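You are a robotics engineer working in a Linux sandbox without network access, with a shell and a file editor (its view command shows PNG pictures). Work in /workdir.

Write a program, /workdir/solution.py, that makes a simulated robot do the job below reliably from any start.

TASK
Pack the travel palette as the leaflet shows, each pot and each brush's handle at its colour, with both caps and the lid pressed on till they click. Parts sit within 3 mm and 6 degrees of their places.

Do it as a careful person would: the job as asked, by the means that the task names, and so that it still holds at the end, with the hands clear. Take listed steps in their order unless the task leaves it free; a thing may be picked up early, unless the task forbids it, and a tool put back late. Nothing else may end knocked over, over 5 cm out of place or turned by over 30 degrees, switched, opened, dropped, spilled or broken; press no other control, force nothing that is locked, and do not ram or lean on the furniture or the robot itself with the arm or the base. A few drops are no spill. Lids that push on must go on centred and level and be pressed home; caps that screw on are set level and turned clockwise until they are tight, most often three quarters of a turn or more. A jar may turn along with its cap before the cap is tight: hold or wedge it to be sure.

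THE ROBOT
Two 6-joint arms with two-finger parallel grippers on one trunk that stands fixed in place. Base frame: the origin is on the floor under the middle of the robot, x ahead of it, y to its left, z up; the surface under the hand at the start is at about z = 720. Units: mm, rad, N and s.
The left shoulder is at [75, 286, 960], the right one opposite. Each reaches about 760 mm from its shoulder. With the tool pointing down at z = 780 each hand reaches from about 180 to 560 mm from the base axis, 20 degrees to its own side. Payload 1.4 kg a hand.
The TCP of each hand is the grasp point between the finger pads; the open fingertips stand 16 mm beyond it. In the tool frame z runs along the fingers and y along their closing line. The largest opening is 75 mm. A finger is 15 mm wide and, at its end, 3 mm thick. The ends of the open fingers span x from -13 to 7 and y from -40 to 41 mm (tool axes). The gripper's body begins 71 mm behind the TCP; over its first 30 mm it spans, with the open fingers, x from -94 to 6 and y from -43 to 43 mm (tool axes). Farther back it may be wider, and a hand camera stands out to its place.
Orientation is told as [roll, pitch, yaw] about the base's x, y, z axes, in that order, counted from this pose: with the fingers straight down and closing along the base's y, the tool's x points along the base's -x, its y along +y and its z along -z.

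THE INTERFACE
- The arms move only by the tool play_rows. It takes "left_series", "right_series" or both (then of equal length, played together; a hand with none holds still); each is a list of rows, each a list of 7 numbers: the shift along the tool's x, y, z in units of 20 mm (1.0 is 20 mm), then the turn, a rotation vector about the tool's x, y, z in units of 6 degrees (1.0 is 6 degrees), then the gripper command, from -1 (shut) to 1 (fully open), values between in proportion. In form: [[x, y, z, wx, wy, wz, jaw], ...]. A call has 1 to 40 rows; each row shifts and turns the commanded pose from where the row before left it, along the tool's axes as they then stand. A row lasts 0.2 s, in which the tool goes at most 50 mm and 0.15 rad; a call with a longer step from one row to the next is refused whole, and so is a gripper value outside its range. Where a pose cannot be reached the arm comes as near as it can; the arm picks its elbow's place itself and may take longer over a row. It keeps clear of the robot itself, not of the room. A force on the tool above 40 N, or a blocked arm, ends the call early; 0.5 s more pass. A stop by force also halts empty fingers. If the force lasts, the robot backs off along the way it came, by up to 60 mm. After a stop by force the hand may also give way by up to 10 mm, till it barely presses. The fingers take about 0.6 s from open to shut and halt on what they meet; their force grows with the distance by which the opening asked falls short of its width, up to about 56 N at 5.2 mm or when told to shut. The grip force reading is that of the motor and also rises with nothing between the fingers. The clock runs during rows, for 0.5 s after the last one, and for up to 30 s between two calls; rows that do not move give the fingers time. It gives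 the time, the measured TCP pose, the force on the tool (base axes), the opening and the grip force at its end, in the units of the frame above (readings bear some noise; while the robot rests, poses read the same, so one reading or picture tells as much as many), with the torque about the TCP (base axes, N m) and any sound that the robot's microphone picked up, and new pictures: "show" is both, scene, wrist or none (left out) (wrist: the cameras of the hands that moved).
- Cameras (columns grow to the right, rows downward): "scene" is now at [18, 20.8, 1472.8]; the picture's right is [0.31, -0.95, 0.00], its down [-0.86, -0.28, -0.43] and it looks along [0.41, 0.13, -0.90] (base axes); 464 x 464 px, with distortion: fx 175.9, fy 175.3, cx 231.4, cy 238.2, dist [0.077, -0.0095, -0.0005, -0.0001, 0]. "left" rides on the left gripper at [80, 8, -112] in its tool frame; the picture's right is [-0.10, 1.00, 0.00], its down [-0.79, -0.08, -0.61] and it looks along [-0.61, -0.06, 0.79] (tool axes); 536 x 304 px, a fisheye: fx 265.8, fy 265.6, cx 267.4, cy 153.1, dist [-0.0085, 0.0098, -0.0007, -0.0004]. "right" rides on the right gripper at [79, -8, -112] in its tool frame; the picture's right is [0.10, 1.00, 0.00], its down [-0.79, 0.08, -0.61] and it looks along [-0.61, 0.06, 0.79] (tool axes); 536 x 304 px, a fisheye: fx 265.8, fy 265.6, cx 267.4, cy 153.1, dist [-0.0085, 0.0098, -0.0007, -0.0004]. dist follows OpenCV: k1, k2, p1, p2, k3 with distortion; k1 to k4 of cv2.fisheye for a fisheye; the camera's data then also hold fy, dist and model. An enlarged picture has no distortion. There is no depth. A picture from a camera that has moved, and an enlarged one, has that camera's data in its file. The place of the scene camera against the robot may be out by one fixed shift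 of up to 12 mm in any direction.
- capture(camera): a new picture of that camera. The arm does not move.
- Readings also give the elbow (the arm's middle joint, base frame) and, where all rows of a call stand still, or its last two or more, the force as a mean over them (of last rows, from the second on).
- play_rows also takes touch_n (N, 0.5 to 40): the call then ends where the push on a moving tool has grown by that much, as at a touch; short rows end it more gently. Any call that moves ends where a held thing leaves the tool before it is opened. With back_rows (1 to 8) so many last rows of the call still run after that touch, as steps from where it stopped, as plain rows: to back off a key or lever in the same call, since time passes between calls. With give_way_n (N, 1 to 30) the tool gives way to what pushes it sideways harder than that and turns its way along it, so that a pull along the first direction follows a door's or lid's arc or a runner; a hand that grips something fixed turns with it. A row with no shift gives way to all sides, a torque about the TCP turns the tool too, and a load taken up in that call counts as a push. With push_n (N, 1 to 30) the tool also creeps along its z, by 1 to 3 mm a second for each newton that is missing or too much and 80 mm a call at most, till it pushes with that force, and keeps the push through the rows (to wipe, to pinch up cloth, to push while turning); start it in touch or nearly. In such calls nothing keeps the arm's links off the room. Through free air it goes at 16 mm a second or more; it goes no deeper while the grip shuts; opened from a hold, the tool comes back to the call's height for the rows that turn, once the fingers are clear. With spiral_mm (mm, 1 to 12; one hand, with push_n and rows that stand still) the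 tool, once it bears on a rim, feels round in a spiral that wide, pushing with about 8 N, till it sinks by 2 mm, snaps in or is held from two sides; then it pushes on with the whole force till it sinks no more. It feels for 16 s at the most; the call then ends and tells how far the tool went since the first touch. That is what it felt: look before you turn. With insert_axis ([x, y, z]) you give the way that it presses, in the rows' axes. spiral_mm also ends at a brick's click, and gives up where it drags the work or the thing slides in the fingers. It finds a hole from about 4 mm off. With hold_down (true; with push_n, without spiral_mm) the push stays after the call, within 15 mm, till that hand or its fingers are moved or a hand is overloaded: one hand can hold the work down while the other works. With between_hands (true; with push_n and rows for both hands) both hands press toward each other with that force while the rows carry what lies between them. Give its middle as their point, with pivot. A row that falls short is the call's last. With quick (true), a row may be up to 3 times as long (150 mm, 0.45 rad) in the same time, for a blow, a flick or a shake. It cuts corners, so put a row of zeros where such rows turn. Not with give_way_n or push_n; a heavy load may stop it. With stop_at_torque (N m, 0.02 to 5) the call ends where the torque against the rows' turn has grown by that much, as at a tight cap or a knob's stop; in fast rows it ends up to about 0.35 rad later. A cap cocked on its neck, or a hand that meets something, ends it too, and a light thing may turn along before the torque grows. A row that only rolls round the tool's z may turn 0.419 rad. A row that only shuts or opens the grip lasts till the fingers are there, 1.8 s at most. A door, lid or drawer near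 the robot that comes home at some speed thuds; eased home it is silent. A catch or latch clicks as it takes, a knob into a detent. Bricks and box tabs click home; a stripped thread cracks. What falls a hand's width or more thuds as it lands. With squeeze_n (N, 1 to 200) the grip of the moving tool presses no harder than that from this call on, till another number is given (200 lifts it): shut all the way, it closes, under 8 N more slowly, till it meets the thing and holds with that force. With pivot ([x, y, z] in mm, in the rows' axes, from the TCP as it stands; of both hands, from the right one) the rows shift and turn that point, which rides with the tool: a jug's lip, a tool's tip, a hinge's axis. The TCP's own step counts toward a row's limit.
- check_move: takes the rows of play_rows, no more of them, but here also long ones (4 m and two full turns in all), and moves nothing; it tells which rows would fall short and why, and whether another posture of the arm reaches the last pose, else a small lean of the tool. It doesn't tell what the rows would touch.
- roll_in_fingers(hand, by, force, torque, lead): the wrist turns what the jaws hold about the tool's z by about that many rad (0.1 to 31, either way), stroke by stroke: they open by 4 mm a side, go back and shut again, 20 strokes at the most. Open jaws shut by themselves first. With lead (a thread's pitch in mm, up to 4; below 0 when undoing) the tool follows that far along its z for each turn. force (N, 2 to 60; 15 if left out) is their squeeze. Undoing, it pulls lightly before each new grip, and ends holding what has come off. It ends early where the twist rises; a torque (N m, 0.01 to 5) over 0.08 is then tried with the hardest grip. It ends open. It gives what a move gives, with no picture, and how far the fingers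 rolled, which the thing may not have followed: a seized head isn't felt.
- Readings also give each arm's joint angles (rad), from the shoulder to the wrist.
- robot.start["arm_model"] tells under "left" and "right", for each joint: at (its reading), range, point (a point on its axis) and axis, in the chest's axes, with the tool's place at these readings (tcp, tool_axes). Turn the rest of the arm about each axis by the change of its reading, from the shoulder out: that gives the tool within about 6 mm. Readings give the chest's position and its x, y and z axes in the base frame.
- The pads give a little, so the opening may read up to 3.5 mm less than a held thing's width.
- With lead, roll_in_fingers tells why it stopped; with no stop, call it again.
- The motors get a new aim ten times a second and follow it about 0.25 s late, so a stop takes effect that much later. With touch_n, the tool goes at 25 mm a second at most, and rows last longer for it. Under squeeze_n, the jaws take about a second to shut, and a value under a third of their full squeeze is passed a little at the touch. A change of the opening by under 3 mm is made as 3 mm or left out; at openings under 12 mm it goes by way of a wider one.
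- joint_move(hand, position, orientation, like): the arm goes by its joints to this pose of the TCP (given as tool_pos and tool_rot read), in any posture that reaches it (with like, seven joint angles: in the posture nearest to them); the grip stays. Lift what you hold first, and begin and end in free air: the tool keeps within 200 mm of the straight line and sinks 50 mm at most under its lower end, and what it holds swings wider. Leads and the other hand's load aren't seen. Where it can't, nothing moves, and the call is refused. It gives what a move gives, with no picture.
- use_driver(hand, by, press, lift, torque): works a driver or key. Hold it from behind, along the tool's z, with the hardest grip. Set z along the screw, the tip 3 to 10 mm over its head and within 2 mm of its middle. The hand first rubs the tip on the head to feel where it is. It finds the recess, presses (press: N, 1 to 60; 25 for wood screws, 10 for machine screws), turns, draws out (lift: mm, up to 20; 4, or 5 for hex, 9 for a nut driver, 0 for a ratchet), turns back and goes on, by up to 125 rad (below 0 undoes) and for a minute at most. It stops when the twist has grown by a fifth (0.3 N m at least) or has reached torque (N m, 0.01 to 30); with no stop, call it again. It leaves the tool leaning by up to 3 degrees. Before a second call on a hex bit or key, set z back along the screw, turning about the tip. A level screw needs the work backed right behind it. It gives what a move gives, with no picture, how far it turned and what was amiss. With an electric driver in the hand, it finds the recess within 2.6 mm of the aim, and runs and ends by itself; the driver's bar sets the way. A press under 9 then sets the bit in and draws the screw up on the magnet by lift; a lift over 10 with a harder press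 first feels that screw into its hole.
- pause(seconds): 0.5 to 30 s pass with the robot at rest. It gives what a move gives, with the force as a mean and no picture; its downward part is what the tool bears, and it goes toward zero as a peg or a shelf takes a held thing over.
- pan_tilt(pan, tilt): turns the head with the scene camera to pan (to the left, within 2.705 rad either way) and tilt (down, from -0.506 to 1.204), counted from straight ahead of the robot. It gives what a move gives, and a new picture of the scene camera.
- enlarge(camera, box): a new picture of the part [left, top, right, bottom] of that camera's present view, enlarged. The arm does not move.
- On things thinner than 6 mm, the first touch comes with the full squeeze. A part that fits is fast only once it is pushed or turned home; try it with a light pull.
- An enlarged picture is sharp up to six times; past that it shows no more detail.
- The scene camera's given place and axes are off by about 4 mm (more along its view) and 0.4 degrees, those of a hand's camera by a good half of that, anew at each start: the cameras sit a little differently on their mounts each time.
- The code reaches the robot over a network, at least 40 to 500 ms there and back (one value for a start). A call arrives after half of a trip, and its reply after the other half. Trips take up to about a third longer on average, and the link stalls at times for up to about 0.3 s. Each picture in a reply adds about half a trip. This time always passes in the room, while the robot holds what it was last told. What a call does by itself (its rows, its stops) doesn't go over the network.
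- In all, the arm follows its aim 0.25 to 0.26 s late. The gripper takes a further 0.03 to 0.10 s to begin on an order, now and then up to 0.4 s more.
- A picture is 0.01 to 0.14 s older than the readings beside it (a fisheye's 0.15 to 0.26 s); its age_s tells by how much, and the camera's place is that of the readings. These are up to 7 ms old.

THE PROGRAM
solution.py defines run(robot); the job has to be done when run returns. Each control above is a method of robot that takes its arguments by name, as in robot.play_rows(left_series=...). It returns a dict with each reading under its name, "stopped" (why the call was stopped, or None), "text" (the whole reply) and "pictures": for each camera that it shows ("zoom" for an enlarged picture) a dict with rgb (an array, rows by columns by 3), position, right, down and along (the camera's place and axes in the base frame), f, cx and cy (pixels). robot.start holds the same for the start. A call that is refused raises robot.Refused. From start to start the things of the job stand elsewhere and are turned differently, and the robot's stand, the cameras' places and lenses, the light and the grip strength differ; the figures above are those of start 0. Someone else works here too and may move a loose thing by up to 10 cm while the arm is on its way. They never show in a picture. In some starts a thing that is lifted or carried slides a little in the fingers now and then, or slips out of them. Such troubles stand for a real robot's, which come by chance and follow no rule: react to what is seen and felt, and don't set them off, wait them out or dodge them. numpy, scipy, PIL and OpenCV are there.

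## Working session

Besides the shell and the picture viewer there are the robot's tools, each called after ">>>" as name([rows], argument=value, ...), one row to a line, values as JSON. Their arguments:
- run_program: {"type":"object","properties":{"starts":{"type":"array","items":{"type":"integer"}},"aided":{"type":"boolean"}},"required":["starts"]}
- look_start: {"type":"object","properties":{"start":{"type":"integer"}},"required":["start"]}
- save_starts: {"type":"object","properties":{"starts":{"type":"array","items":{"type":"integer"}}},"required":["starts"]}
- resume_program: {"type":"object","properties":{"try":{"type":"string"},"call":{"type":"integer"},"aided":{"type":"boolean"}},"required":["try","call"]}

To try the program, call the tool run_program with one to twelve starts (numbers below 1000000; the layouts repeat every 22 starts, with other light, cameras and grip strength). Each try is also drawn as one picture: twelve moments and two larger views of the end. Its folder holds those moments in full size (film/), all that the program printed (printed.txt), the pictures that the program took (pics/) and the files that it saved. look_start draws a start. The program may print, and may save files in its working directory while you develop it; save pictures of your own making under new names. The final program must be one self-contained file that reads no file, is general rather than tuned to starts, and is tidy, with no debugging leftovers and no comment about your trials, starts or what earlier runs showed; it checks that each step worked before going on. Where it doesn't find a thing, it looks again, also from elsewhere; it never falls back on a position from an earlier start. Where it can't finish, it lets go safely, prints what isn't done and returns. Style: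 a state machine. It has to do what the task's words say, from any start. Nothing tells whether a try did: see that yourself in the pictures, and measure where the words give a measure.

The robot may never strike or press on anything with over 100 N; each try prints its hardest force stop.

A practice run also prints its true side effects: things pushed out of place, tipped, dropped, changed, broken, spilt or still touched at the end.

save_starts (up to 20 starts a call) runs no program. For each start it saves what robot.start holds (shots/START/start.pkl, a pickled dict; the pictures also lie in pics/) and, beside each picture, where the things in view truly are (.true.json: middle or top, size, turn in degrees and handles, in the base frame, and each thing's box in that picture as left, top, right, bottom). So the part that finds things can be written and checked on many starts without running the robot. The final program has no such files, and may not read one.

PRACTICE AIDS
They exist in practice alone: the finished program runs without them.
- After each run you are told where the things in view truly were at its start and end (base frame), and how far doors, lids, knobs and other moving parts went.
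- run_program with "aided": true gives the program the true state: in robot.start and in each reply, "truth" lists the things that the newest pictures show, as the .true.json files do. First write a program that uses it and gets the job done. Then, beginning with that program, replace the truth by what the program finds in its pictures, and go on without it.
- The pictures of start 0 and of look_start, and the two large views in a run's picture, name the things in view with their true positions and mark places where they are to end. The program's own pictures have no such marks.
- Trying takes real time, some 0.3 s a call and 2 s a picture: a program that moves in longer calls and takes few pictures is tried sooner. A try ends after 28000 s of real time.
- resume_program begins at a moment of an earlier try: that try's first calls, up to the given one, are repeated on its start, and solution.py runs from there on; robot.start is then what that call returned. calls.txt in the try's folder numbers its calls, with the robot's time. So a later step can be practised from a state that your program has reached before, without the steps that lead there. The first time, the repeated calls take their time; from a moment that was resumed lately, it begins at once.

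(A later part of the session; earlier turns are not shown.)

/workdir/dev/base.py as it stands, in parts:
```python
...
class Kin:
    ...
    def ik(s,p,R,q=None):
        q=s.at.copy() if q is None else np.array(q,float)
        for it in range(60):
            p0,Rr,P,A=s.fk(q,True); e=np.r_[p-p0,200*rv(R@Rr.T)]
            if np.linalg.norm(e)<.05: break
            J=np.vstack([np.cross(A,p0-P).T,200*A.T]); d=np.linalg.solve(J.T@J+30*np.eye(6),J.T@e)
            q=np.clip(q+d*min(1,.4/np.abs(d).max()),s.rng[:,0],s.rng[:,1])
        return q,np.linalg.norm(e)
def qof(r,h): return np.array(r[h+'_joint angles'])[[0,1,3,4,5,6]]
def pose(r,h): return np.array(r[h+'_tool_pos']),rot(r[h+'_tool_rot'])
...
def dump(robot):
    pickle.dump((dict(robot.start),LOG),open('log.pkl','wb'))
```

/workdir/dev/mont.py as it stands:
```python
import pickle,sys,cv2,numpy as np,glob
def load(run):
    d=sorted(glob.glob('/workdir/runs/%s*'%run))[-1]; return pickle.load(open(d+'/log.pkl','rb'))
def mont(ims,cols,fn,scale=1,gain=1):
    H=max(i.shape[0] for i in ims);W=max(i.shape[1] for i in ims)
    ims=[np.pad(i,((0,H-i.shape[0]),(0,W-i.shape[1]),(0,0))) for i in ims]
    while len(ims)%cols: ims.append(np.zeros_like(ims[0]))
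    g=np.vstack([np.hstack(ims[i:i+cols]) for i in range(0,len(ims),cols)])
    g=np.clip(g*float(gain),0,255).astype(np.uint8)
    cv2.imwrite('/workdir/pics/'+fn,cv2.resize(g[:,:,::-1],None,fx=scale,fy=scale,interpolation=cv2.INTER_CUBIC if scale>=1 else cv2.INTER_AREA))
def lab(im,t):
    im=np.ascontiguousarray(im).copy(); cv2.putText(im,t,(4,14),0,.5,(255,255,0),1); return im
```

View /workdir/pics/m.png

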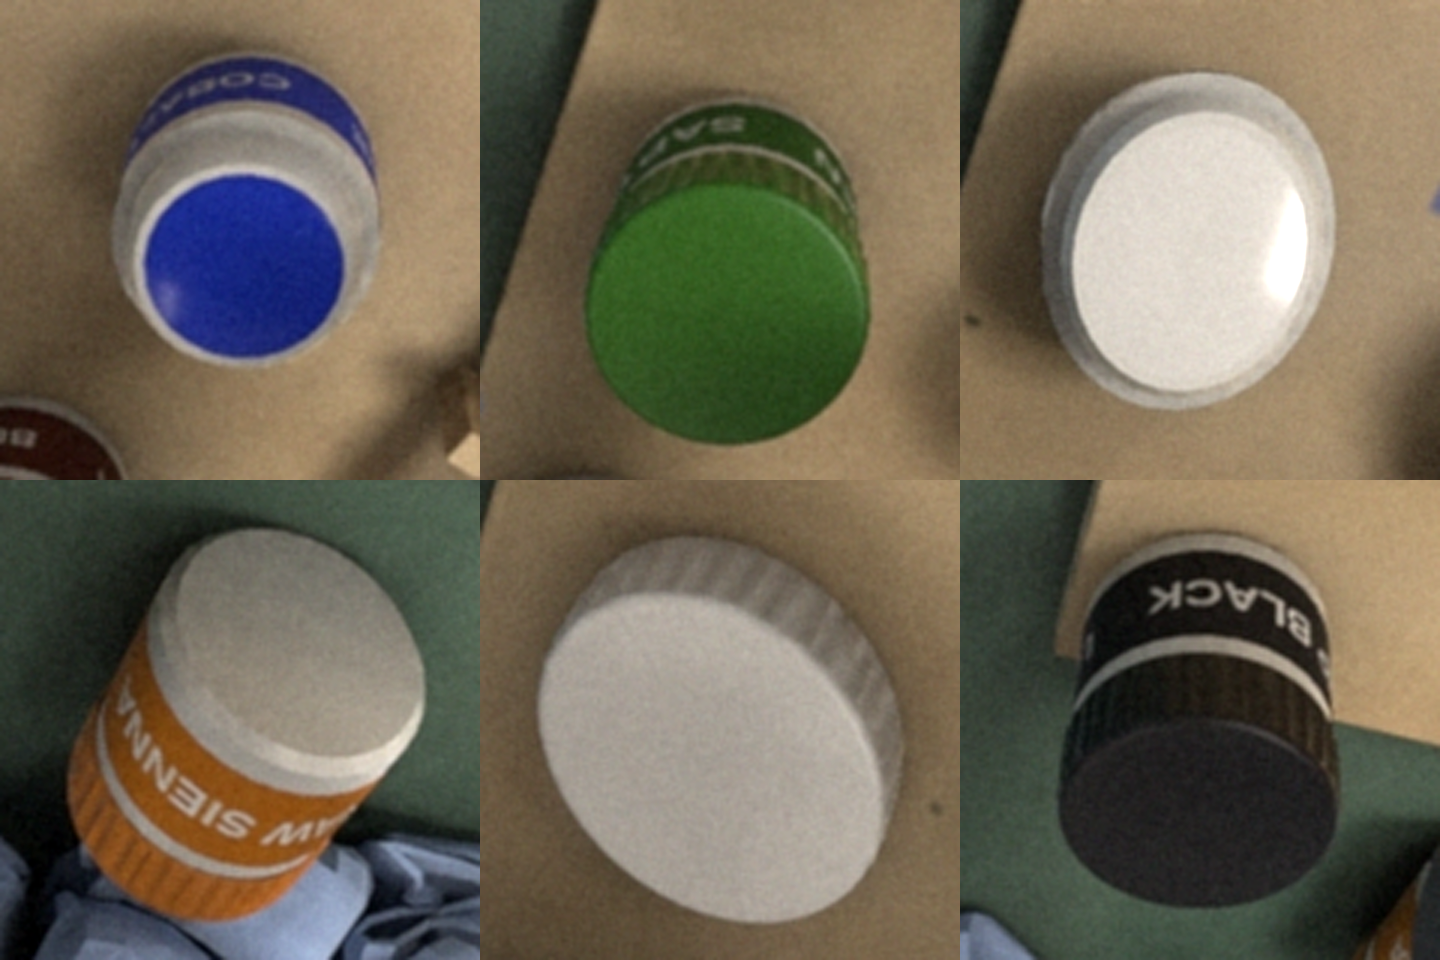

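```bash
cd /workdir/dev; python3 - <<'E'
from base import *
from mont import *
for run in ['007_start2','007_start13']:
    st,L=load(run)
    print({k:v for k,v in L[3][1].items() if k!='pictures' and k!='truth'}.keys())
    for h in('left',):
        K=Kin(st,h); prev=None; n=0
        for t,r,e in L:
            if t!=h: continue
            rd=e[0]; q,_=K.ik(*pose(rd,h),qof(rd,h)); qc,er=K.ik(e[2],e[3],q)
            if prev is not None and n<22: print('dqc',np.round((qc-prev[1])*1e3).astype(int),'\tdq',np.round((q-prev[0])*1e3).astype(int),'\tlag',np.round((qc-q)*1e3,1)); n+=1
            prev=(q,qc)
print(rd)
E
cat e3.py | head -40
```

```text
dict_keys(['stopped', '1.23 times; it has an f, cx and cy of its own'])
dqc [  74   87 -202  280  -56  -56] 	dq [  65   83 -191  264  -50  -53] 	lag [ 11.3  12.5 -14.9   8.6  -5.1   0. ]
dqc [ 154  140 -247  -46   67  199] 	dq [ 163  156 -276  -25   61  195] 	lag [  1.6  -3.5  14.2 -12.1   1.3   4.5]
dqc [ 296   64 -134   84  -45 -474] 	dq [ 291   49 -105   60  -45 -466] 	lag [  6.5  11.2 -15.2  11.    1.6  -3.5]
dqc [ -65 -237  414 -457  360  743] 	dq [ -56 -221  398 -442  358  733] 	lag [-2.5 -4.4  0.5 -4.   4.1  6.2]
dqc [ -234  -143   319  -300  -536 -1089] 	dq [ -237  -141   311  -301  -535 -1079] 	lag [ 0.9 -6.3  8.7 -2.6  3.2 -3.3]
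dqc [ 302  217 -520  576  377 1094] 	dq [ 300  208 -510  572  377 1086] 	lag [ 2.9  2.2 -2.   1.3  3.2  4.9]
dqc [ -469  -338   570  -433  -335 -1068] 	dq [ -456  -325   566  -436  -324 -1047] 	lag [-10.6 -10.7   1.6   4.2  -7.4 -16.8]
dqc [272   7 -66  64 238 542] 	dq [259  -6 -55  58 222 521] 	lag [ 3.3  2.2 -9.4 10.8  8.   4. ]
dqc [-281  353 -394  421  -85  558] 	dq [-274  350 -394  421  -74  559] 	lag [-4.   4.7 -9.9 10.4 -2.4  2.4]
dqc [  79 -548  586 -199   65 -365] 	dq [  73 -539  577 -190   61 -352] 	lag [ 2.1 -4.6 -1.   1.5  0.9 -9.9]
dqc [ 561  470 -603  182  317  805] 	dq [ 559  454 -594  179  306  787] 	lag [ 3.9 11.6 -9.9  4.3 11.7  7.3]
dqc [ -82 -227  386 -359  -21 -421] 	dq [ -69 -200  360 -343    0 -395] 	lag [ -9.6 -15.8  15.3 -11.6  -9.4 -18.5]
dqc [-198 -132   72  139 -285 -466] 	dq [-195 -137   83  124 -288 -474] 	lag [-11.9 -11.3   3.8   3.3  -5.7 -10.8]
dqc [ -42 -261  324 -176  175  253] 	dq [ -48 -269  322 -161  166  239] 	lag [ -5.8  -3.4   6.  -11.3   3.1   3.4]
dqc [  57  527 -645   66 -296 -662] 	dq [  48  515 -635   55 -290 -647] 	lag [  3.4   9.2  -3.4  -0.2  -2.9 -11.4]
dqc [-272 -199  477   38   46  261] 	dq [-269 -184  471   35   39  241] 	lag [ 0.7 -6.1  3.1  2.5  4.   8.3]
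dqc [  330   635 -1146   549   -52  -638] 	dq [  330   634 -1156   556   -41  -621] 	lag [ 0.3 -4.7 12.7 -4.9 -7.  -8.7]
dqc [  86 -392  621 -455  236 1027] 	dq [  86 -389  630 -461  224 1018] 	lag [ 0.6 -7.   3.2  1.1  4.6  0.4]
dqc [-194  -83   63   12   74  133] 	dq [-188  -86   64   12   78  132] 	lag [-5.9 -3.8  2.4  1.4  1.   1.7]
dqc [-105   82   78   92 -243  -80] 	dq [-104   74   79   82 -241  -70] 	lag [-7.   4.9  1.  10.7 -0.9 -8.5]
dqc [ 365   66 -143   33  290  642] 	dq [ 359   67 -139   36  284  631] 	lag [-1.1  4.5 -3.3  8.   4.7  1.9]
dqc [-176 -216  296 -138 -209 -634] 	dq [-170 -200  281 -126 -197 -622] 	lag [ -6.9 -11.3  11.8  -4.6  -8.   -9.8]
dict_keys(['stopped', '1.23 times; it has an f, cx and cy of its own'])
dqc [  66  101 -227  283  -76  -64] 	dq [  63   92 -212  269  -75  -60] 	lag [  1.2  12.5 -16.3  11.6  -3.2  -3.1]
dqc [ 136  182 -327    0   83  182] 	dq [ 136  191 -344   12   76  176] 	lag [ 1.2  2.8  0.3 -0.2  4.3  2.4]
dqc [ 277  149 -297  157  -48 -493] 	dq [ 281  155 -307  158  -39 -485] 	lag [-2.4 -3.6 10.9 -1.7 -4.  -5.4]
dqc [ -53 -291  529 -485  385  756] 	dq [ -51 -289  536 -481  375  743] 	lag [-4.3 -6.2  4.  -5.6  5.9  7.1]
dqc [ -209  -200   428  -401  -512 -1078] 	dq [ -208  -195   416  -398  -503 -1066] 	lag [ -5.2 -10.8  16.   -8.7  -3.7  -4.8]
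dqc [ 270  301 -678  683  339 1074] 	dq [ 262  279 -647  656  331 1063] 	lag [  2.6  10.3 -15.1  17.4   4.6   7. ]
dqc [ -422  -445   770  -557  -299 -1031] 	dq [ -415  -417   736  -527  -290 -1019] 	lag [ -3.7 -17.   18.9 -12.   -4.7  -5.7]
dqc [ 255   56 -141  117  229  527] 	dq [ 252   43 -124  105  220  517] 	lag [-0.4 -4.5  2.4 -0.1  4.1  4.5]
dqc [-283  309 -341  401 -126  564] 	dq [-281  301 -342  402 -121  562] 	lag [-2.3  3.2  2.9 -1.6 -0.7  6.1]
dqc [ 117 -531  587 -205   89 -328] 	dq [ 114 -512  578 -201   85 -318] 	lag [  0.5 -16.2  12.2  -4.9   2.8  -4.2]
dqc [ 485  576 -814  304  299  736] 	dq [ 480  555 -787  279  298  718] 	lag [  5.5   4.1 -14.8  20.    4.6  13.8]
dqc [ -66 -265  470 -402   -2 -408] 	dq [ -55 -250  446 -376    9 -392] 	lag [ -5.2 -10.1   9.4  -5.7  -6.6  -2.2]
dqc [-172 -160  133   82 -284 -447] 	dq [-174 -165  142   66 -290 -446] 	lag [-3.6 -5.5  0.5 10.4 -0.8 -3.6]
dqc [ -12 -255  342 -171  195  283] 	dq [ -16 -248  333 -157  189  267] 	lag [  0.  -12.9   9.7  -3.5   5.8  12.5]
dqc [   6  526 -695   75 -307 -719] 	dq [   4  508 -682   70 -298 -704] 	lag [ 2.4  5.1 -2.9  1.1 -3.1 -2.2]
dqc [-224 -250  567    3   22  315] 	dq [-219 -236  555    8   17  307] 	lag [-3.  -8.6  9.1 -3.3  1.7  6.5]
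dqc [  266   851 -1591   771   -62  -701] 	dq [  263   838 -1578   759   -53  -694] 	lag [ 0.3  4.5 -4.3  8.4 -6.4  0.1]
dqc [  92 -528  920 -598  254 1031] 	dq [  91 -515  913 -587  247 1027] 	lag [ 1.5 -8.6  2.5 -2.3  0.6  4.6]
dqc [-177 -112  120   -4   79  152] 	dq [-173 -113  116   -6   72  148] 	lag [-2.7 -7.8  6.8 -0.7  7.6  8.7]
dqc [ -95   53  119   55 -266  -70] 	dq [ -97   37  128   46 -258  -64] 	lag [-0.3  7.8 -2.4  7.9 -0.   2. ]
dqc [ 333  136 -269  112  291  615] 	dq [ 332  135 -258  107  285  607] 	lag [  0.9   8.3 -12.8  13.3   5.9   9.4]
dqc [-150 -257  387 -203 -200 -613] 	dq [-145 -238  365 -188 -190 -601] 	lag [ -5.  -10.9   8.7  -1.1  -4.5  -3. ]
{'stopped': None, 'time_s': 156.6, 'left_tool_pos': [472.3, 113.9, 833.5], 'left_tool_rot': [0.0, 0.063, 0.541], 'left_contact_force': [-5.8, 2.0, -0.1], 'left_moment': [0.0, -0.03, -0.05], 'left_opening': 75.0, 'left_grip_force': 0.0, 'left_joint angles': [0.332, 0.977, 0.0, 0.981, 1.223, 1.522, 0.871], 'left_elbow': [286.2, 222.1, 1108.0], 'right_tool_pos': [197.9, -478.1, 998.8], 'right_tool_rot': [0.0, 0.009, 0.0], 'right_contact_force': [-0.4, 1.5, -0.4], 'right_moment': [-0.02, 0.01, -0.01], 'right_opening': 75.0, 'right_grip_force': 0.1, 'right_joint angles': [-0.77, -0.059, 0.0, 1.81, 1.398, 1.578, -0.771], 'right_elbow': [63.1, -303.1, 1224.1], "left joints allow a turn about the tool's z of": [2.967, -1.047], 'chest position': [-0.1, -0.1, 959.9], 'chest axes': [[1.0, 0.0, 0.0], [0.0, 1.0, 0.0], [0.0, 0.0, 1.0]], 'head pan, tilt': [0.168, 1.093], 'truth': [{'name': 'cobalt blue pot', 'centre': [350.0, -265.0, 745.0], 'size': [34.0, 34.0, 33.0], 'yaw': -90.0, 'tilt': 0, 'foot_top_z': [729.0, 762.0]}, {'name': 'lamp black pot', 'centre': [534.0, -335.0, 747.0], 'size': [35.0, 35.0, 37.0], 'yaw': 95.0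, 'tilt': 0, 'foot_top_z': [729.0, 766.0]}, {'name': 'sap green pot', 'centre': [415.0, -332.0, 747.0], 'size': [35.0, 35.0, 37.0], 'yaw': -90.0, 'tilt': 0, 'foot_top_z': [729.0, 766.0]}, {'name': 'cadmium red pot', 'centre': [480.0, -265.0, 747.0], 'size': [35.0, 35.0, 37.0], 'yaw': -90.0, 'tilt': 0, 'foot_top_z': [729.0, 766.0]}, {'name': 'titanium white pot', 'centre': [350.0, -332.0, 745.0], 'size': [34.0, 34.0, 33.0], 'yaw': -90.0, 'tilt': 0, 'foot_top_z': [729.0, 762.0]}, {'name': 'burnt sienna pot', 'centre': [415.0, -265.0, 747.0], 'size': [35.0, 35.0, 37.0], 'yaw': -90.0, 'tilt': 0, 'foot_top_z': [729.0, 766.0]}, {'name': 'raw sienna pot', 'centre': [543.0, -252.0, 747.0], 'size': [35.0, 35.0, 37.0], 'yaw': -91.0, 'tilt': 0, 'foot_top_z': [729.0, 766.0]}, {'name': 'lemon yellow pot', 'centre': [480.0, -332.0, 747.0], 'size': [35.0, 35.0, 37.0], 'yaw': -90.0, 'tilt': 0, 'foot_top_z': [729.0, 766.0]}, {'name': 'short flat brush', 'centre': [408.0, -166.0, 749.0], 'size': [14.0, 11.0, 195.0], 'yaw': -90.0, 'tilt': 90, 'foot_top_z': [742.0, 756.0]}, {'name': 'fan blender brush', 'centre': [407.0, -119.0, 749.0], 'size': [31.0, 11.0, 195.0], 'yaw': -90.0, 'tilt': 90, 'foot_top_z': [740.0, 757.0]}, {'name': 'sable brush', 'centre': [408.0, -211.0, 749.0], 'size': [11.0, 11.0, 195.0], 'yaw': -90.0, 'tilt': 90, 'foot_top_z': [742.0, 755.0]}, {'name': 'blue pot cap', 'centre': [285.0, -265.0, 735.0], 'size': [35.0, 35.0, 12.0], 'yaw': -90.0, 'tilt': 0, 'foot_top_z': [729.0, 741.0]}, {'name': 'white pot cap', 'centre': [285.0, -332.0, 735.0], 'size': [35.0, 35.0, 12.0], 'yaw': -90.0, 'tilt': 0, 'foot_top_z': [729.0, 741.0]}, {'name': 'travel palette lid', 'centre': [415.0, 395.0, 753.0], 'size': [318.0, 223.0, 48.0], 'yaw': 0.0, 'tilt': 0, 'foot_top_z': [729.0, 777.0]}, {'name':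 'palette tray', 'centre': [415.0, 80.0, 742.0], 'size': [318.0, 223.0, 26.0], 'yaw': -90.0, 'tilt': 0, 'foot_top_z': [729.0, 755.0]}, {'name': 'palette board', 'centre': [415.0, 80.0, 735.0], 'size': [880.0, 330.0, 30.0], 'yaw': -90.0, 'tilt': 0, 'foot_top_z': [720.0, 750.0]}], 'pictures': {}}
def run(robot):
    s=robot.start; T={t['name']:t for t in s['truth']}
    c=np.array(T['sable brush']['centre'])+[7,291,0]; c[2]=0
    c[:2]=np.round((c[:2]-[15,30])/50)*50+[15,30]
    L=Arm(robot,'left'); Rr=Arm(robot,'right'); rng=np.random.default_rng(1)
    def shot(a,tag):
        z=robot.enlarge(camera=a.h,box=[100,20,436,200]); z.pop('truth',None); keep(tag,z,(slim(a.r),c,a.p,a.R))
    Rr.go([200,-480,1000])
    for a,n in((L,36),(Rr,22)):
        k=0;q=None;tries=0
        while k<n and tries<3000:
            tries+=1
            p=c+[rng.uniform(-80,90),rng.uniform(-130,130) if a is L else rng.uniform(-160,20),rng.uniform(805,880)]
            R=orient(rng.uniform(-60,60) if k%2 else rng.uniform(-15,15),rng.uniform(-5,30))
            q,e=a.K.ik(p,R)
            if e>.5 or q[2]>2.6: continue
            a.go(p,R); shot(a,a.h); k+=1
            if k%4==0:
                for d in([4,0,0],[-4,0,0],[0,4,0],[0,-4,0]):
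                    a.go(a.p+d); shot(a,a.h+'_s')
        a.go(a.p+[0,0,80]); a.go([200,480 if a is L else -480,1000],orient(0,0))
    r=robot.pan_tilt(pan=float(np.arctan2(c[1],c[0])),tilt=1.0); keep('scene',r,(None,c))
    keep('scenez',robot.enlarge(camera='scene',box=[180,190,280,290]),(None,c))
    dump(robot)
```

```bash
mkdir -p /workdir/dev/src; cd /workdir/dev
cat > src/a_geometry.py <<'E'
"""Packs the travel palette: pots, then caps, then brushes, then the lid.

The head camera surveys the table, the hand cameras guide every grasp and every
placement, and each arm's errors are learnt from pictures of the tray.
Lengths are in mm and angles in rad. The world frame is the robot's base frame
as the head camera first sees it.
"""
import itertools
from dataclasses import dataclass, field

import cv2
import numpy as np
from scipy.spatial.transform import Rotation

# ---------------------------------------------------------------- geometry

X, Y, Z = np.eye(3)
DEG = np.pi / 180
TOOL_DOWN = np.diag([-1.0, 1.0, -1.0])
norm = np.linalg.norm


def unit(v):
    return v / (norm(v, axis=-1, keepdims=True) + 1e-12)


def turn(vector):
    return Rotation.from_rotvec(vector).as_matrix()


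def turn_of(matrix):
    return Rotation.from_matrix(matrix).as_rotvec()


def angle_between(a, b):
    return np.arctan2(norm(np.cross(a, b), axis=-1), np.sum(a * b, axis=-1))


def swing(a, b):
    """The smallest rotation that takes direction a to direction b."""
    axis = np.cross(a, b)
    if norm(axis) < 1e-9:
        axis = np.cross(a, X if abs(a[0]) < 0.9 else Y)
    return turn(unit(axis) * angle_between(a, b))


def tool_axes(yaw, pitch):
    """Fingers down, turned by yaw and pointing outward by pitch."""
    return turn(Z * yaw) @ turn(-Y * pitch) @ TOOL_DOWN


def circle(centre, radius, angles):
    """Points and tangents of a circle about the z axis."""
    c, s = np.cos(angles), np.sin(angles)
    return centre + radius * np.c_[c, s, 0 * c], np.c_[-s, c, 0 * c]


def around(count):
    return (np.arange(count) + 0.5) * 2 * np.pi / count


def segment(a, b, count):
    """Points and tangents inside the straight line from a to b."""
    a, b = np.array(a, float), np.array(b, float)
    share = np.linspace(0, 1, count + 2)[1:-1, None]
    return a + (b - a) * share, np.tile(unit(b - a), (count, 1))


def rectangle(x0, x1, y0, y1, z, count):
    corners = [(x0, y0, z), (x1, y0, z), (x1, y1, z), (x0, y1, z)]
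    return [segment(corners[i - 1], corners[i], count) for i in range(4)]


def corners_of(box):
    return np.array(list(itertools.product(box[0:2], box[2:4], box[4:6])), float)


def joined(edges):
    return np.vstack([e[0] for e in edges]), np.vstack([e[1] for e in edges])


class Pose:
    """A rigid placement: position p and rotation matrix R."""

    def __init__(self, p=(0, 0, 0), R=np.eye(3)):
        self.p, self.R = np.array(p, float), np.array(R, float)

    def __matmul__(self, other):
        return Pose(self.p + self.R @ other.p, self.R @ other.R)

    def __call__(self, points):
        return self.p + np.asarray(points, float) @ self.R.T

    def __sub__(self, other):
        """The shift and turn, in world axes, that lead from other to self."""
        return np.r_[self.p - other.p, turn_of(self.R @ other.R.T)]

    @property
    def inv(self):
        return Pose(-self.p @ self.R, self.R.T)

    @property
    def axis(self):
        return self.R[:, 2]

    def shifted(self, shift):
        return Pose(self.p + shift, self.R)

    def nudged(self, step):
        return Pose(self.p + step[:3], turn(step[3:]) @ self.R)

    def toward(self, other, share):
        return self.nudged((other - self) * share)


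E
cat > src/b_view.py <<'E'
# ---------------------------------------------------------------- pictures

# Ranges of hue (degrees), saturation and brightness (the board's is 1).
PAINTS = {
    "red": ((342, 368), (0.62, 2), (0.42, 9)),
    "brown": ((352, 381), (0.30, 0.82), (0.08, 0.95)),
    "orange": ((15, 38), (0.66, 2), (0.35, 9)),
    "yellow": ((41, 66), (0.58, 2), (0.35, 9)),
    "green": ((72, 128), (0.42, 2), (0.10, 9)),
    "blue": ((221, 252), (0.52, 2), (0.15, 9)),
    "purple": ((285, 342), (0.35, 2), (0.10, 9)),
    "azure": ((202, 230), (0.50, 2), (0.20, 9)),
    "cloth": ((200, 240), (0.22, 0.50), (0.25, 9)),
    "board": ((24, 44), (0.28, 0.60), (0.35, 9)),
    "white": (None, (-1, 0.23), (0.48, 9)),
    "black": (None, (-1, 0.55), (-1, 0.36)),
}


def within(value, limits, softness):
    inside = np.minimum(value - limits[0], limits[1] - value)
    return np.clip(inside / softness + 0.5, 0, 1)


def camera_pose(picture):
    u, _, v = np.linalg.svd(np.array([picture["right"], picture["down"], picture["along"]]).T)
    return Pose(picture["position"], u @ v)


class View:
    """An enlarged (pinhole) picture and the pose of the camera that took it."""

    def __init__(self, picture, pose, balance=(1, 1, 1)):
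        self.pose = pose
        self.f = float(picture["f"])
        self.centre = np.array([picture["cx"], picture["cy"]], float)
        self.raw = cv2.GaussianBlur(picture["rgb"].astype(np.float32), (0, 0), 0.8)
        self.size = np.array(self.raw.shape[1::-1])
        self.free = np.ones(self.raw.shape[:2], np.uint8)
        self.set_balance(balance)

    def set_balance(self, balance):
        self.rgb = self.raw * np.float32(balance)
        self.hue, self.saturation, value = cv2.split(cv2.cvtColor(self.rgb + 2, cv2.COLOR_RGB2HSV))
        self.brightness, self.paints = value / np.percentile(value, 70), {}
        board = self.paint("board") > 0.9
        if board.mean() > 0.03:
            self.brightness = value / np.median(value[board])
        self.paints = {}

    def paint(self, name):
        """For each pixel, how well it matches a paint, from 0 to 1."""
        if name not in self.paints:
            hues, saturations, values = PAINTS[name]
            match = within(self.saturation, saturations, 0.1) * within(self.brightness, values, 0.14)
            if hues:
                middle = np.mean(hues)
                match *= within((self.hue - middle + 180) % 360 - 180 + middle, hues, 6)
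            self.paints[name] = match.astype(np.float32)
        return self.paints[name]

    def depth(self, points):
        return (points - self.pose.p) @ self.pose.axis

    def project(self, points):
        local = (np.asarray(points, float) - self.pose.p) @ self.pose.R
        return local[..., :2] / np.maximum(local[..., 2:], 1.0) * self.f + self.centre

    def ray(self, pixels):
        flat = (np.asarray(pixels, float) - self.centre) / self.f
        return np.concatenate([flat, np.ones_like(flat[..., :1])], -1) @ self.pose.R.T

    def hit(self, pixels, z):
        """Where the rays through pixels meet the level plane at height z."""
        ray = self.ray(pixels)
        return self.pose.p + ray * (z - self.pose.p[2]) / np.minimum(ray[..., 2:], -1e-3)

    def sample(self, image, pixels):
        grid = np.asarray(pixels, np.float32).reshape(len(pixels), -1, 2)
        values = cv2.remap(image, grid[..., 0], grid[..., 1], cv2.INTER_LINEAR)
        return values.reshape(np.shape(pixels)[:-1] + image.shape[2:])

    def shows(self, points, free=None):
        pixels = self.project(points)
        inside = (pixels > 3).all(-1) & (pixels < self.size - 4).all(-1) & (self.depth(points) > 20)
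        column, row = np.clip(pixels, 0, self.size - 1).astype(int).T
        return inside & ((self.free if free is None else free)[row, column] > 0)

    def cover(self, mask, points, margin=0):
        """Clears the outline of a convex body in a mask."""
        points = points[self.depth(points) > 10]
        if len(points) > 2:
            hull = cv2.convexHull(np.clip(self.project(points), -4e3, 4e3).astype(np.int32))
            cv2.fillConvexPoly(mask, hull, 0)
            if margin:
                cv2.polylines(mask, [hull], True, 0, 2 * margin)


@dataclass
class Fit:
    """A body's pose as measured in one view."""
    pose: Pose
    information: np.ndarray = field(default_factory=lambda: np.zeros((6, 6)))
    matched: int = 0
    support: float = 0.0
    colour: float = 0.0

    @property
    def score(self):
        return self.support + self.colour


def spread(shift, tilt):
    """The information matrix of a pose that is known to these deviations."""
    return np.diag(1 / np.r_[np.ones(3) * shift, np.ones(3) * tilt] ** 2)


def edge_profiles(view, points, tangents, reach):
    """Contrast across projected edges, in half pixel steps from -reach to reach."""
    pixels = view.project(points)
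    along = unit(view.project(points + 0.1 * tangents) - pixels)
    across = np.c_[-along[:, 1], along[:, 0]]
    steps = np.arange(-reach - 1, reach + 1.1, 0.5)
    grid = (pixels[:, None, None] + across[:, None, None] * steps[:, None, None]
            + along[:, None, None] * np.array([-1.5, 0, 1.5])[:, None])
    colours = np.sqrt(view.sample(view.rgb, grid).mean(2) + 10) * 20
    return pixels, across, steps[1:-1], norm(colours[:, 2:] - colours[:, :-2], axis=2)


def find_edges(view, points, tangents, reach):
    """For each edge point: its normal, the offset to the edge that is seen, and if there is one."""
    _, across, steps, contrast = edge_profiles(view, points, tangents, reach)
    before, middle, after = contrast[:, :-2], contrast[:, 1:-1], contrast[:, 2:]
    peaks = middle * ((middle >= before) & (middle >= after))
    best = np.argmax(np.sqrt(peaks) / (1 + (steps[1:-1] / reach) ** 2), axis=1)
    a, b, c, peak = (v[np.arange(len(points)), best] for v in (before, middle, after, peaks))
    offset = steps[best + 1] + 0.5 * np.clip(0.5 * (a - c) / np.minimum(a - 2 * b + c, -1e-6), -1, 1)
    return across, offset, peak > 3


def pixel_rates(view, pose, points, directions):
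    """How the pixels of a body's points move along directions with the body's pose."""
    local = (points - view.pose.p) @ view.pose.R
    slant = -np.sum(directions * local[:, :2], axis=1) / local[:, 2]
    rate = (np.c_[directions, slant] * view.f / local[:, 2:]) @ view.pose.R.T
    return np.c_[rate, np.cross(points - pose.p, rate)]


def fit_edges(view, edges_at, pose, prior, reaches, free=None, mean=None):
    """Moves a body till its edges lie on those of the picture."""
    mean, fit = mean or pose, Fit(pose)
    for reach in reaches:
        points, tangents = edges_at(pose, view.pose.p)
        shown = view.shows(points, free)
        if shown.sum() < 12:
            return Fit(pose)
        points, tangents = points[shown], tangents[shown]
        across, offset, found = find_edges(view, points, tangents, reach)
        rates = pixel_rates(view, pose, points, across)
        step, scale = np.zeros(6), max(0.6, reach / 4)
        for _ in range(6):
            weight = found / (1 + ((offset - rates @ step) / scale) ** 2) / (2 * scale) ** 2
            information = (rates.T * weight) @ rates
            step = np.linalg.solve(information + prior, (rates.T * weight) @ offset - prior @ (pose - mean))
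        pose = pose.nudged(step)
        matched = found & (np.abs(offset - rates @ step) < 0.9)
        fit = Fit(pose, information, int(matched.sum()), float(matched.mean()))
    return fit


def slide_edges(view, edges_at, pose, reach, free=None):
    """Shifts a body across the view to where its edges meet the most contrast."""
    points, tangents = edges_at(pose, view.pose.p)
    shown = view.shows(points, free)
    if shown.sum() < 12:
        return pose
    points = points[shown]
    _, across, steps, contrast = edge_profiles(view, points, tangents[shown], 1.5 * reach)
    contrast = cv2.GaussianBlur(np.minimum(contrast, 15), (13, 1), 2.5)
    shifts = np.array(list(itertools.product(np.arange(-reach, reach + 1), repeat=2)))
    index = np.round((shifts @ across.T - steps[0]) * 2).astype(int)
    best = shifts[np.argmax(contrast[np.arange(len(points)), index].sum(1))]
    return pose.shifted(view.pose.R[:, :2] @ best * np.median(view.depth(points)) / view.f)


E
cat > src/c_tray.py <<'E'
# ---------------------------------------------------------------- the tray
# The tray's frame lies under its middle on the board, x across it, y along it.

TABLE_Z, BOARD_Z = 720.0, 729.0
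BOARD_HALF = (165.0, 440.0)
DECK, WELL_FLOOR, BAY_FLOOR, MIXING_FLOOR, LEDGE, LIP = 15.2, 4.4, 4.8, 7.7, 17.4, 26.0
WELL_X, WELL_RADIUS, DOT_X, BAY_DOT_X = 75.0, 18.16, 45.65, -73.22
WELL_Y = 122.56 - 54.07 * np.arange(4)
WELLS = {paint: np.array([side * WELL_X, y, WELL_FLOOR])
         for side, paints in ((1, ("blue", "black", "green", "red")),
                              (-1, ("white", "brown", "orange", "yellow")))
         for paint, y in zip(paints, WELL_Y)}
SLOTS = {"black": -85.63, "purple": -111.6, "orange": -137.6}
MIXING = (-34.24, 34.24, -58.74, 141.61)
LIP_INNER, LIP_OUTER, LEDGE_OUTER = (103.77, 151.36), (107.26, 154.98), (111.3, 159.1)
DIVIDER = (-71.87, -68.33)
RIBS = ((34.45, 6.5), (-47.31, 5.45))
RIB_HALF, NOTCH, RIB_TOP = 2.87, 14.0, 20.1
DOTS = ([(paint, np.array([np.sign(well[0]) * DOT_X + 1, well[1], DECK])) for paint, well in WELLS.items()]
        + [(paint, np.array([BAY_DOT_X - 1, y, BAY_FLOOR])) for paint, y in SLOTS.items()])


def centred(half):
    return (-half[0], half[0], -half[1], half[1])


def frame_boxes(inner, outer, top):
    return [(-outer[0], outer[0], -outer[1], -inner[1], 0, top), (-outer[0], outer[0], inner[1], outer[1], 0, top),
            (-outer[0], -inner[0], -outer[1], outer[1], 0, top), (inner[0], outer[0], -outer[1], outer[1], 0, top)]


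def tray_walls():
    boxes = frame_boxes(LIP_INNER, LEDGE_OUTER, LEDGE) + frame_boxes(LIP_INNER, LIP_OUTER, LIP)
    boxes.append((-LIP_INNER[0], LIP_INNER[0], *DIVIDER, 0, LIP))
    for x, half in RIBS:
        boxes.append((x - RIB_HALF, x + RIB_HALF, -LIP_INNER[1], DIVIDER[0], 0, NOTCH))
        ends = [DIVIDER[0]] + [y + side * half for y in SLOTS.values() for side in (1, -1)] + [-LIP_INNER[1]]
        boxes += [(x - RIB_HALF, x + RIB_HALF, low, high, 0, RIB_TOP) for high, low in zip(ends[::2], ends[1::2])]
    return np.array(boxes)


def dab(x, y, z, first, second):
    """The outline of a colour dot, which is two overlapping discs (dx, dy, radius)."""
    return [circle(np.array([x + dx, y + dy, z]), radius, np.radians(angles))
            for (dx, dy, radius), angles in ((first, np.arange(34, 200, 22.5)), (second, np.arange(236, 360, 22.5)))]


def tray_marks():
    """Edges that can't be mistaken for their neighbours."""
    edges = rectangle(*MIXING, DECK, 16)
    for x, y, _ in WELLS.values():
        edges.append(circle(np.array([x, y, DECK]), WELL_RADIUS, around(24)))
        edges += dab(np.sign(x) * DOT_X, y, DECK, (0.35, 1.25, 6.18), (1.83, -1.43, 5.8))
    for y in SLOTS.values():
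        edges += dab(BAY_DOT_X, y, BAY_FLOOR, (-1.88, 1.24, 7.87), (0.01, -1.91, 7.31))
    return edges


def tray_lines():
    edges = (rectangle(*centred(LIP_OUTER), LIP, 24) + rectangle(*centred(LIP_INNER), LIP, 24)
             + rectangle(*centred(LEDGE_OUTER), LEDGE, 24))
    edges += [segment((-LIP_INNER[0], y, LIP), (LIP_INNER[0], y, LIP), 16) for y in DIVIDER]
    for (x, half), y, side in itertools.product(RIBS, SLOTS.values(), (-1, 1)):
        edges.append(segment((x + side * RIB_HALF, y - half, NOTCH), (x + side * RIB_HALF, y + half, NOTCH), 3))
        edges.append(segment((x - RIB_HALF, y + side * half, RIB_TOP), (x + RIB_HALF, y + side * half, RIB_TOP), 2))
    return edges


TRAY_WALLS = tray_walls()


def behind_boxes(points, eye, boxes):
    rays = unit(eye - points)[:, None] + 1e-9
    low, high = ((side - points[:, None]) / rays for side in (boxes[:, 0::2] + 0.05, boxes[:, 1::2] - 0.05))
    enter, leave = np.minimum(low, high).max(2), np.maximum(low, high).min(2)
    return ((leave > enter) & (leave > 0)).any(1)


def edge_model(edges, boxes):
    """A function that gives those edges of a body which its boxes don't hide."""
    points, tangents = joined(edges)

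    def edges_at(pose, eye):
        seen = ~behind_boxes(points, pose.inv(eye), boxes)
        return pose(points[seen]), tangents[seen] @ pose.R.T
    return edges_at


TRAY_MARKS = edge_model(tray_marks(), TRAY_WALLS)
TRAY_EDGES = edge_model(tray_marks() + tray_lines(), TRAY_WALLS)


def search_tray(view, guess, reach, turns):
    """Finds the pattern of colour dots within reach of a guess; gives a rough pose or None."""
    cell, slack = 2.0, 5
    axis = np.arange(-reach - 190, reach + 190, cell)
    plane = np.stack(np.meshgrid(axis, axis, [DECK], indexing="ij"), -1)[:, :, 0]
    pixels = view.project(guess(plane))
    dots = [dot for dot in DOTS if dot[0] not in ("white", "black")]
    white = view.sample(view.paint("white"), pixels)
    spots, loose = {}, {}
    for paint in {dot[0] for dot in dots}:
        flat = view.sample(view.paint(paint), pixels)
        spots[paint] = (cv2.GaussianBlur(flat, (0, 0), 1.5) - 1.3 * cv2.blur(flat, (13, 13))) * cv2.blur(white, (13, 13))
        loose[paint] = cv2.GaussianBlur(cv2.dilate(spots[paint].clip(0, 0.2), np.ones((slack, slack))), (0, 0), 1)
    span, best = int(2 * reach / cell), (0, None)
    for angle in turns:
        starts = [np.round((turn(Z * angle) @ point + 190)[:2] / cell).astype(int) for _, point in dots]
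        total = sum(loose[paint][i:i + span, j:j + span] for (paint, _), (i, j) in zip(dots, starts))
        if total.max() > best[0]:
            best = total.max(), np.array(starts) + np.unravel_index(total.argmax(), total.shape), angle, total
    if best[1] is None:
        return None
    pairs = []
    for (paint, point), (i, j) in zip(dots, best[1]):
        patch = spots[paint][i - slack:i + slack + 1, j - slack:j + slack + 1]
        if patch.max() > 0.05:
            weight = (patch - 0.5 * patch.max()).clip(0)[..., None]
            near = pixels[i - slack:i + slack + 1, j - slack:j + slack + 1]
            pairs.append((point, (near * weight).sum((0, 1)) / weight.sum()))
    if len(pairs) < 3:
        return None
    shift = np.array(np.unravel_index(best[3].argmax(), best[3].shape)) * cell - reach
    start = pose = guess @ Pose([*shift, 0], turn(Z * best[2]))
    points, seen = (np.array(column) for column in zip(*pairs))
    prior = spread(15, 0.05)
    for _ in range(5):
        miss = seen - view.project(pose(points))
        weight = np.tile(1 / (1 + norm(miss, axis=1) ** 2 / 9), 2)
        rates = np.vstack([pixel_rates(view, pose, pose(points), np.tile(d, (len(points), 1))) for d in np.eye(2)])
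        pose = pose.nudged(np.linalg.solve((rates.T * weight) @ rates + prior,
                                           (rates.T * weight) @ miss.T.ravel() - prior @ (pose - start)))
    return pose


def fit_tray(view, pose, prior, free=None, reach=6):
    rough = fit_edges(view, TRAY_MARKS, pose, prior, (reach, (reach + 2) / 2), free)
    return fit_edges(view, TRAY_EDGES, rough.pose, prior, (3, 2, 2), free, pose)


def white_balance(view, tray):
    """Gains that make the tray's deck grey, or None if too little of it shows."""
    points = tray([(side * x, y, DECK) for side in (1, -1) for x in (45, 58, 92) for y in WELL_Y[1:] + 27])
    points = points[view.shows(points)]
    if len(points) < 5:
        return None
    colours = view.sample(view.raw, view.project(points))
    return np.median(colours.mean(1, keepdims=True) / colours, axis=0)


E
cat > lib.py <<'E'
import glob,pickle,time,sys
exec(''.join(open(f).read() for f in sorted(glob.glob('/workdir/dev/src/*.py'))))
from mont import *
np.set_printoptions(precision=2,suppress=True,linewidth=200)
R010=[110,111,114,115,116,117,119,120,124,128,129,130]
def dots(im,px,col=(255,0,0),k=2,r=8):
    for u in px:
        if np.abs(u).max()<1e4: cv2.circle(im,tuple(((u*k+(k-1)/2)*8).astype(int)),r,col,-1,cv2.LINE_AA,3)
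    return im
def big(v,k=2,gain=1.3): return cv2.resize(np.clip(v.raw*gain,0,255).astype(np.uint8),None,fx=k,fy=k,interpolation=cv2.INTER_CUBIC)
E
cat > t1.py <<'E'
from lib import *
out={}
for s in R010:
    st,L=load('010_start%d'%s); out[s]={}
    for t,r,e in L[:-1]:
        if t not in('s_tray','tray'): continue
        p=r['pictures']['zoom']; v=View(p,camera_pose(p)); T=Pose(e[1]+[0,0,729]); t0=time.time()
        g=Pose([440,180,729]) if t=='s_tray' else T
        P=search_tray(v,g,200 if t=='s_tray' else 50,np.radians(np.arange(-12,13,3)))
        if P is None: print(s,t,'none'); continue
        f=fit_tray(v,P,spread(30,.1),reach=3 if t=='s_tray' else 8); cam=T@f.pose.inv@v.pose; b=white_balance(v,f.pose)
        d=cam-v.pose
        print(s,t,e[2] if t=='tray' else '',f.matched,round(f.support,2),(f.pose-P)*[1,1,1,57,57,57],d*[1,1,1,57,57,57],b,round(time.time()-t0,2))
        out[s][e[2] if t=='tray' else 'scene']=(cam,v.pose,b)
pickle.dump({s:{k:((a.p,a.R),(b.p,b.R),c) for k,(a,b,c) in o.items()} for s,o in out.items()},open('cal010.pkl','wb'))
E
python3 t1.py
```

```text
110 s_tray  754 0.98 [-0.1  -0.27  0.03 -0.32  0.05 -0.09] [ 5.64 -6.69 -8.21  0.86 -0.2   0.28] [0.95 0.99 1.07] 0.08
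110 tray right 584 0.79 [ 0.18 -0.39 -0.62 -0.35  0.06 -0.05] [-8.67  0.17  2.    0.47 -0.44 -2.34] [0.97 0.99 1.04] 0.07
110 tray right 453 0.61 [-0.29 -0.39 -0.25 -0.37  0.36  0.23] [-9.04 -1.28  1.08  0.64 -0.35 -2.3 ] [0.97 0.99 1.04] 0.06
110 tray left 612 0.95 [ 0.18  0.02 -0.2  -0.22  0.22 -0.08] [-5.64 -6.27  0.66  1.33 -1.92  0.77] [0.94 0.99 1.07] 0.06
110 tray left 449 0.79 [ 0.21  0.02 -0.65  0.02  0.04  0.06] [-4.56 -6.51  0.6   1.6  -1.65  0.5 ] [0.94 0.99 1.08] 0.05
111 s_tray  737 0.96 [ 0.27 -0.16 -0.51 -0.19 -0.25 -0.05] [-2.37 -1.88 -7.06 -0.02 -0.14 -0.47] [0.98 1.   1.02] 0.07
111 tray right 550 0.74 [-0.13 -0.45 -0.74 -0.5   0.51  0.07] [-7.82  3.07 -4.63  0.75 -4.42  1.07] [0.96 1.   1.04] 0.06
111 tray right 441 0.6 [-0.11 -0.57 -0.65 -0.81  0.52 -0.02] [-7.3   3.54 -5.04  1.25 -4.32  1.08] [0.96 1.   1.04] 0.06
111 tray left 573 0.9 [ 0.26  0.06 -0.58 -0.03  0.19 -0.01] [-2.78  2.83 -5.31 -1.96 -0.58 -1.28] [0.98 0.99 1.04] 0.06
111 tray left 477 0.72 [-1.46  2.39  1.66  1.01  1.01  0.59] [-3.81  2.34 -4.88 -2.03 -0.86 -1.52] [0.97 0.99 1.04] 0.06
114 s_tray  723 0.97 [-0.38 -0.32  0.39 -0.19 -0.18 -0.01] [-6.52  3.92 -8.95 -0.28  0.48  0.45] [1.   1.   1.01] 0.06
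114 tray right 580 0.79 [-0.62 -1.15  0.44  0.6   0.33  0.4 ] [ 3.48 -2.05 -1.28 -4.07 -0.96  1.29] [1.03 1.   0.97] 0.06
114 tray right 468 0.65 [-1.1  -1.54  0.4   0.26  0.37  0.36] [ 6.48 -2.61 -1.55 -4.01 -1.35  1.35] [1.03 1.   0.98] 0.06
114 tray left 657 0.95 [ 0.34 -0.1  -0.42 -0.35 -0.31 -0.05] [-0.29 -0.31  6.57  0.43  2.62  0.53] [1.01 1.01 0.98] 0.06
114 tray left 461 0.82 [ 0.47  0.01 -0.83  0.07 -0.27  0.04] [ 0.52 -4.16  7.4  -0.25  2.78  0.19] [1.   1.01 0.98] 0.06
115 s_tray  744 0.97 [ 0.28 -0.13 -0.48 -0.05 -0.09  0.02] [-5.91  3.3  -2.05  0.02 -0.32 -0.15] [0.98 0.99 1.03] 0.07
115 tray right 661 0.89 [ 0.15 -0.1  -0.6  -0.12  0.16  0.02] [ 0.09  3.91 -4.67 -1.06 -2.64  1.1 ] [0.98 1.   1.02] 0.07
115 tray right 557 0.75 [ 0.3   0.08 -0.72  0.06  0.23  0.04] [ 0.2   3.96 -5.07 -0.84 -2.78  1.1 ] [0.98 1.   1.02] 0.07
115 tray left 574 0.93 [ 0.28 -0.1  -0.43  0.13  0.2  -0.03] [-2.47 -1.35 -4.6  -0.74 -2.84 -1.44] [1.03 0.99 0.98] 0.06
115 tray left 483 0.75 [-2.66  3.19  3.08  0.91  1.98 -0.14] [-2.69 -0.64 -4.09 -0.44 -2.91 -1.69] [1.03 0.99 0.99] 0.06
116 s_tray  721 0.97 [ 0.39 -0.1  -0.72 -0.17 -0.14 -0.04] [-0.66 -4.08 -1.4   0.15 -0.53  0.57] [1.02 0.99 0.99] 0.07
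116 tray right 609 0.83 [-0.16 -0.72 -0.08  0.42  0.19  0.31] [-5.52 -0.12  1.27 -3.57 -0.79 -2.1 ] [0.98 1.   1.02] 0.07
116 tray right 496 0.67 [-0.45 -0.35  0.04  0.64  0.35  0.49] [-5.26 -1.97  1.43 -3.6  -1.33 -1.82] [0.98 1.   1.02] 0.06
116 tray left 646 0.95 [ 0.29 -0.1  -0.28 -0.36 -0.16 -0.09] [2.14 0.1  2.6  0.1  2.02 1.27] [1. 1. 1.] 0.06
116 tray left 451 0.82 [ 0.47 -0.08 -0.77  0.11 -0.23  0.08] [ 2.16 -2.77  2.61 -0.45  2.02  1.04] [1. 1. 1.] 0.06
117 s_tray  716 0.96 [ 0.55  0.   -1.   -0.04 -0.09 -0.02] [4.11 3.61 1.77 0.01 0.09 0.08] [0.94 1.01 1.05] 0.07
117 tray right 584 0.8 [-0.12 -1.57  0.38  0.05  0.11  0.13] [-1.46 -2.71 -1.2  -1.15  1.1  -2.96] [0.98 1.   1.02] 0.06
117 tray right 495 0.68 [-3.4  -8.14  4.4   0.43  0.43  0.98] [-1.19 -3.91 -2.48 -1.25  0.99 -2.92] [0.98 1.   1.02] 0.06
117 tray left 611 0.96 [ 0.06 -0.03 -0.03 -0.42  0.07 -0.1 ] [-1.31  7.75  1.14 -1.03 -1.43 -2.29] [0.98 1.   1.02] 0.06
117 tray left 465 0.87 [-0.04  0.25 -0.21  0.12  0.29  0.05] [-2.78  7.39  1.08 -0.85 -1.66 -2.58] [0.98 1.   1.02] 0.06
119 s_tray  754 0.98 [ 0.39 -0.02 -0.66 -0.04 -0.2  -0.02] [  9.5    3.75 -10.73  -0.33   0.14  -0.09] [0.95 1.01 1.05] 0.06
119 tray right 644 0.87 [ 0.36 -0.2  -0.4  -0.   -0.23 -0.03] [-1.29 -5.37  2.25 -0.8   2.57 -2.03] [0.92 1.01 1.07] 0.06
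119 tray right 537 0.72 [ 0.05  0.16 -0.2   0.83 -0.22  0.51] [-0.65 -6.85  1.42 -1.09  2.48 -1.99] [0.92 1.01 1.08] 0.06
119 tray left 609 0.94 [ 0.27 -0.04 -0.55 -0.03  0.31 -0.08] [-5.81  1.33 -1.12  0.32 -1.74 -0.68] [0.92 1.01 1.08] 0.06
119 tray left 499 0.81 [ 0.24 -0.06 -0.67 -0.02  0.05 -0.08] [-6.1   1.24 -0.27  0.37 -1.64 -0.95] [0.91 1.01 1.09] 0.06
120 s_tray  736 0.96 [ 0.34 -0.16 -0.51 -0.19 -0.22 -0.03] [-6.56 -7.6  -5.94 -0.49  0.12 -0.07] [1.   1.01 1.  ] 0.06
120 tray right 576 0.79 [ 0.11 -0.37 -0.53 -0.37  0.12 -0.04] [-4.2  -0.63 -5.8   2.36 -0.75 -1.95] [0.96 1.01 1.03] 0.06
120 tray right 520 0.7 [-0.22 -0.44 -0.2  -0.41  0.09  0.  ] [-3.94 -0.51 -6.69  2.42 -0.56 -1.94] [0.96 1.01 1.03] 0.07
120 tray left 570 0.96 [ 0.25 -0.04 -0.45 -0.03  0.18 -0.01] [-3.21 -0.05 -9.1  -1.59 -2.82 -1.25] [1.   1.01 0.99] 0.07
120 tray left 532 0.84 [-0.2   0.9   0.06  0.65  0.38  0.34] [-8.83  1.03 -5.99 -1.37 -3.37 -1.29] [1.   1.01 0.99] 0.06
124 s_tray  714 0.96 [-0.1  -0.32  0.2  -0.15 -0.01 -0.  ] [-6.3  -3.46 -8.24 -0.12 -0.11  0.01] [0.92 1.02 1.07] 0.07
124 tray right 624 0.85 [-0.56 -1.86  1.25  0.13  0.82  0.29] [ 4.56 -0.91 -3.81 -1.54 -1.85  2.81] [0.95 1.03 1.03] 0.06
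124 tray right 573 0.78 [ 0.28  0.   -0.56 -0.03  0.14  0.14] [ 5.38 -0.73 -4.58 -1.33 -1.82  2.92] [0.95 1.03 1.03] 0.06
124 tray left 624 0.97 [ 0.19 -0.06 -0.27 -0.22  0.12 -0.04] [-1.03 -2.19  0.26 -1.09 -0.63  2.5 ] [0.95 1.01 1.05] 0.06
124 tray left 456 0.84 [ 0.15  0.09 -0.64  0.14  0.08  0.02] [-0.1  -2.78  0.54 -1.19 -0.9   2.31] [0.94 1.01 1.06] 0.06
128 s_tray  709 0.96 [ 0.92  0.18 -1.77 -0.01 -0.28  0.02] [ 2.52 -8.62  2.19 -0.07 -0.37 -0.65] [0.96 1.   1.04] 0.07
128 tray right 623 0.85 [ 0.09 -1.26  0.18 -0.72  0.25 -0.06] [-15.06   6.19  -3.4    2.82  -1.4   -4.21] [0.94 1.01 1.06] 0.06
128 tray right 539 0.73 [ 0.47  0.26 -1.09 -0.09 -0.1  -0.  ] [-15.51   5.62  -5.01   2.68  -1.33  -4.2 ] [0.94 1.01 1.06] 0.06
128 tray left 657 0.97 [ 0.25 -0.03 -0.14 -0.35 -0.34 -0.07] [ 2.79  1.84  5.6  -0.11  2.54  0.32] [0.97 1.   1.03] 0.06
128 tray left 481 0.85 [ 0.3   0.05 -0.55  0.06 -0.08  0.01] [ 2.94 -1.07  5.38 -0.88  2.43 -0.01] [0.97 1.   1.03] 0.06
129 s_tray  722 0.97 [ 0.05 -0.24 -0.12 -0.15 -0.18 -0.05] [-1.49  2.41 -2.59 -0.   -0.07  0.11] [0.94 1.01 1.05] 0.07
129 tray right 663 0.9 [-0.26 -1.13  0.28 -0.18  0.23  0.16] [-5.99 -0.18 -3.29  0.65 -0.79 -1.22] [0.92 1.02 1.07] 0.06
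129 tray right 539 0.73 [-0.11 -0.92  0.08 -0.42  0.17 -0.04] [-6.   -0.58 -3.63  0.66 -0.83 -1.2 ] [0.92 1.02 1.07] 0.06
129 tray left 617 0.94 [-0.02 -0.03  0.3  -0.46  0.22 -0.15] [-4.32  0.77  1.91  1.53 -2.15 -1.4 ] [0.94 1.01 1.06] 0.06
129 tray left 436 0.79 [ 0.4  -0.04 -0.92 -0.01 -0.03  0.03] [-4.45  0.18  2.    1.72 -1.81 -1.72] [0.94 1.01 1.07] 0.06
130 s_tray  715 0.96 [ 0.06 -0.33 -0.   -0.23 -0.15 -0.08] [-11.68  -7.68  -1.21  -0.52   0.04  -0.1 ] [0.98 1.   1.02] 0.07
130 tray right 526 0.72 [-0.4  -2.24  0.97 -0.39  0.53  0.21] [ 4.26 -1.74 -2.8   0.5  -1.01  2.11] [0.97 1.01 1.02] 0.06
130 tray right 482 0.67 [ 0.24 -0.16 -0.85 -0.16  0.14  0.18] [ 5.02 -1.25 -3.07  0.49 -0.96  2.12] [0.97 1.01 1.02] 0.06
130 tray left 636 0.96 [ 0.34  0.03 -0.23 -0.45 -0.2  -0.07] [ 1.99  2.08  2.66  0.13  1.34 -2.35] [1. 1. 1.] 0.06
130 tray left 488 0.91 [ 0.33  0.16 -0.7   0.14 -0.07  0.13] [ 1.89 -0.15  2.41 -0.55  1.3  -2.6 ] [1. 1. 1.] 0.06
```

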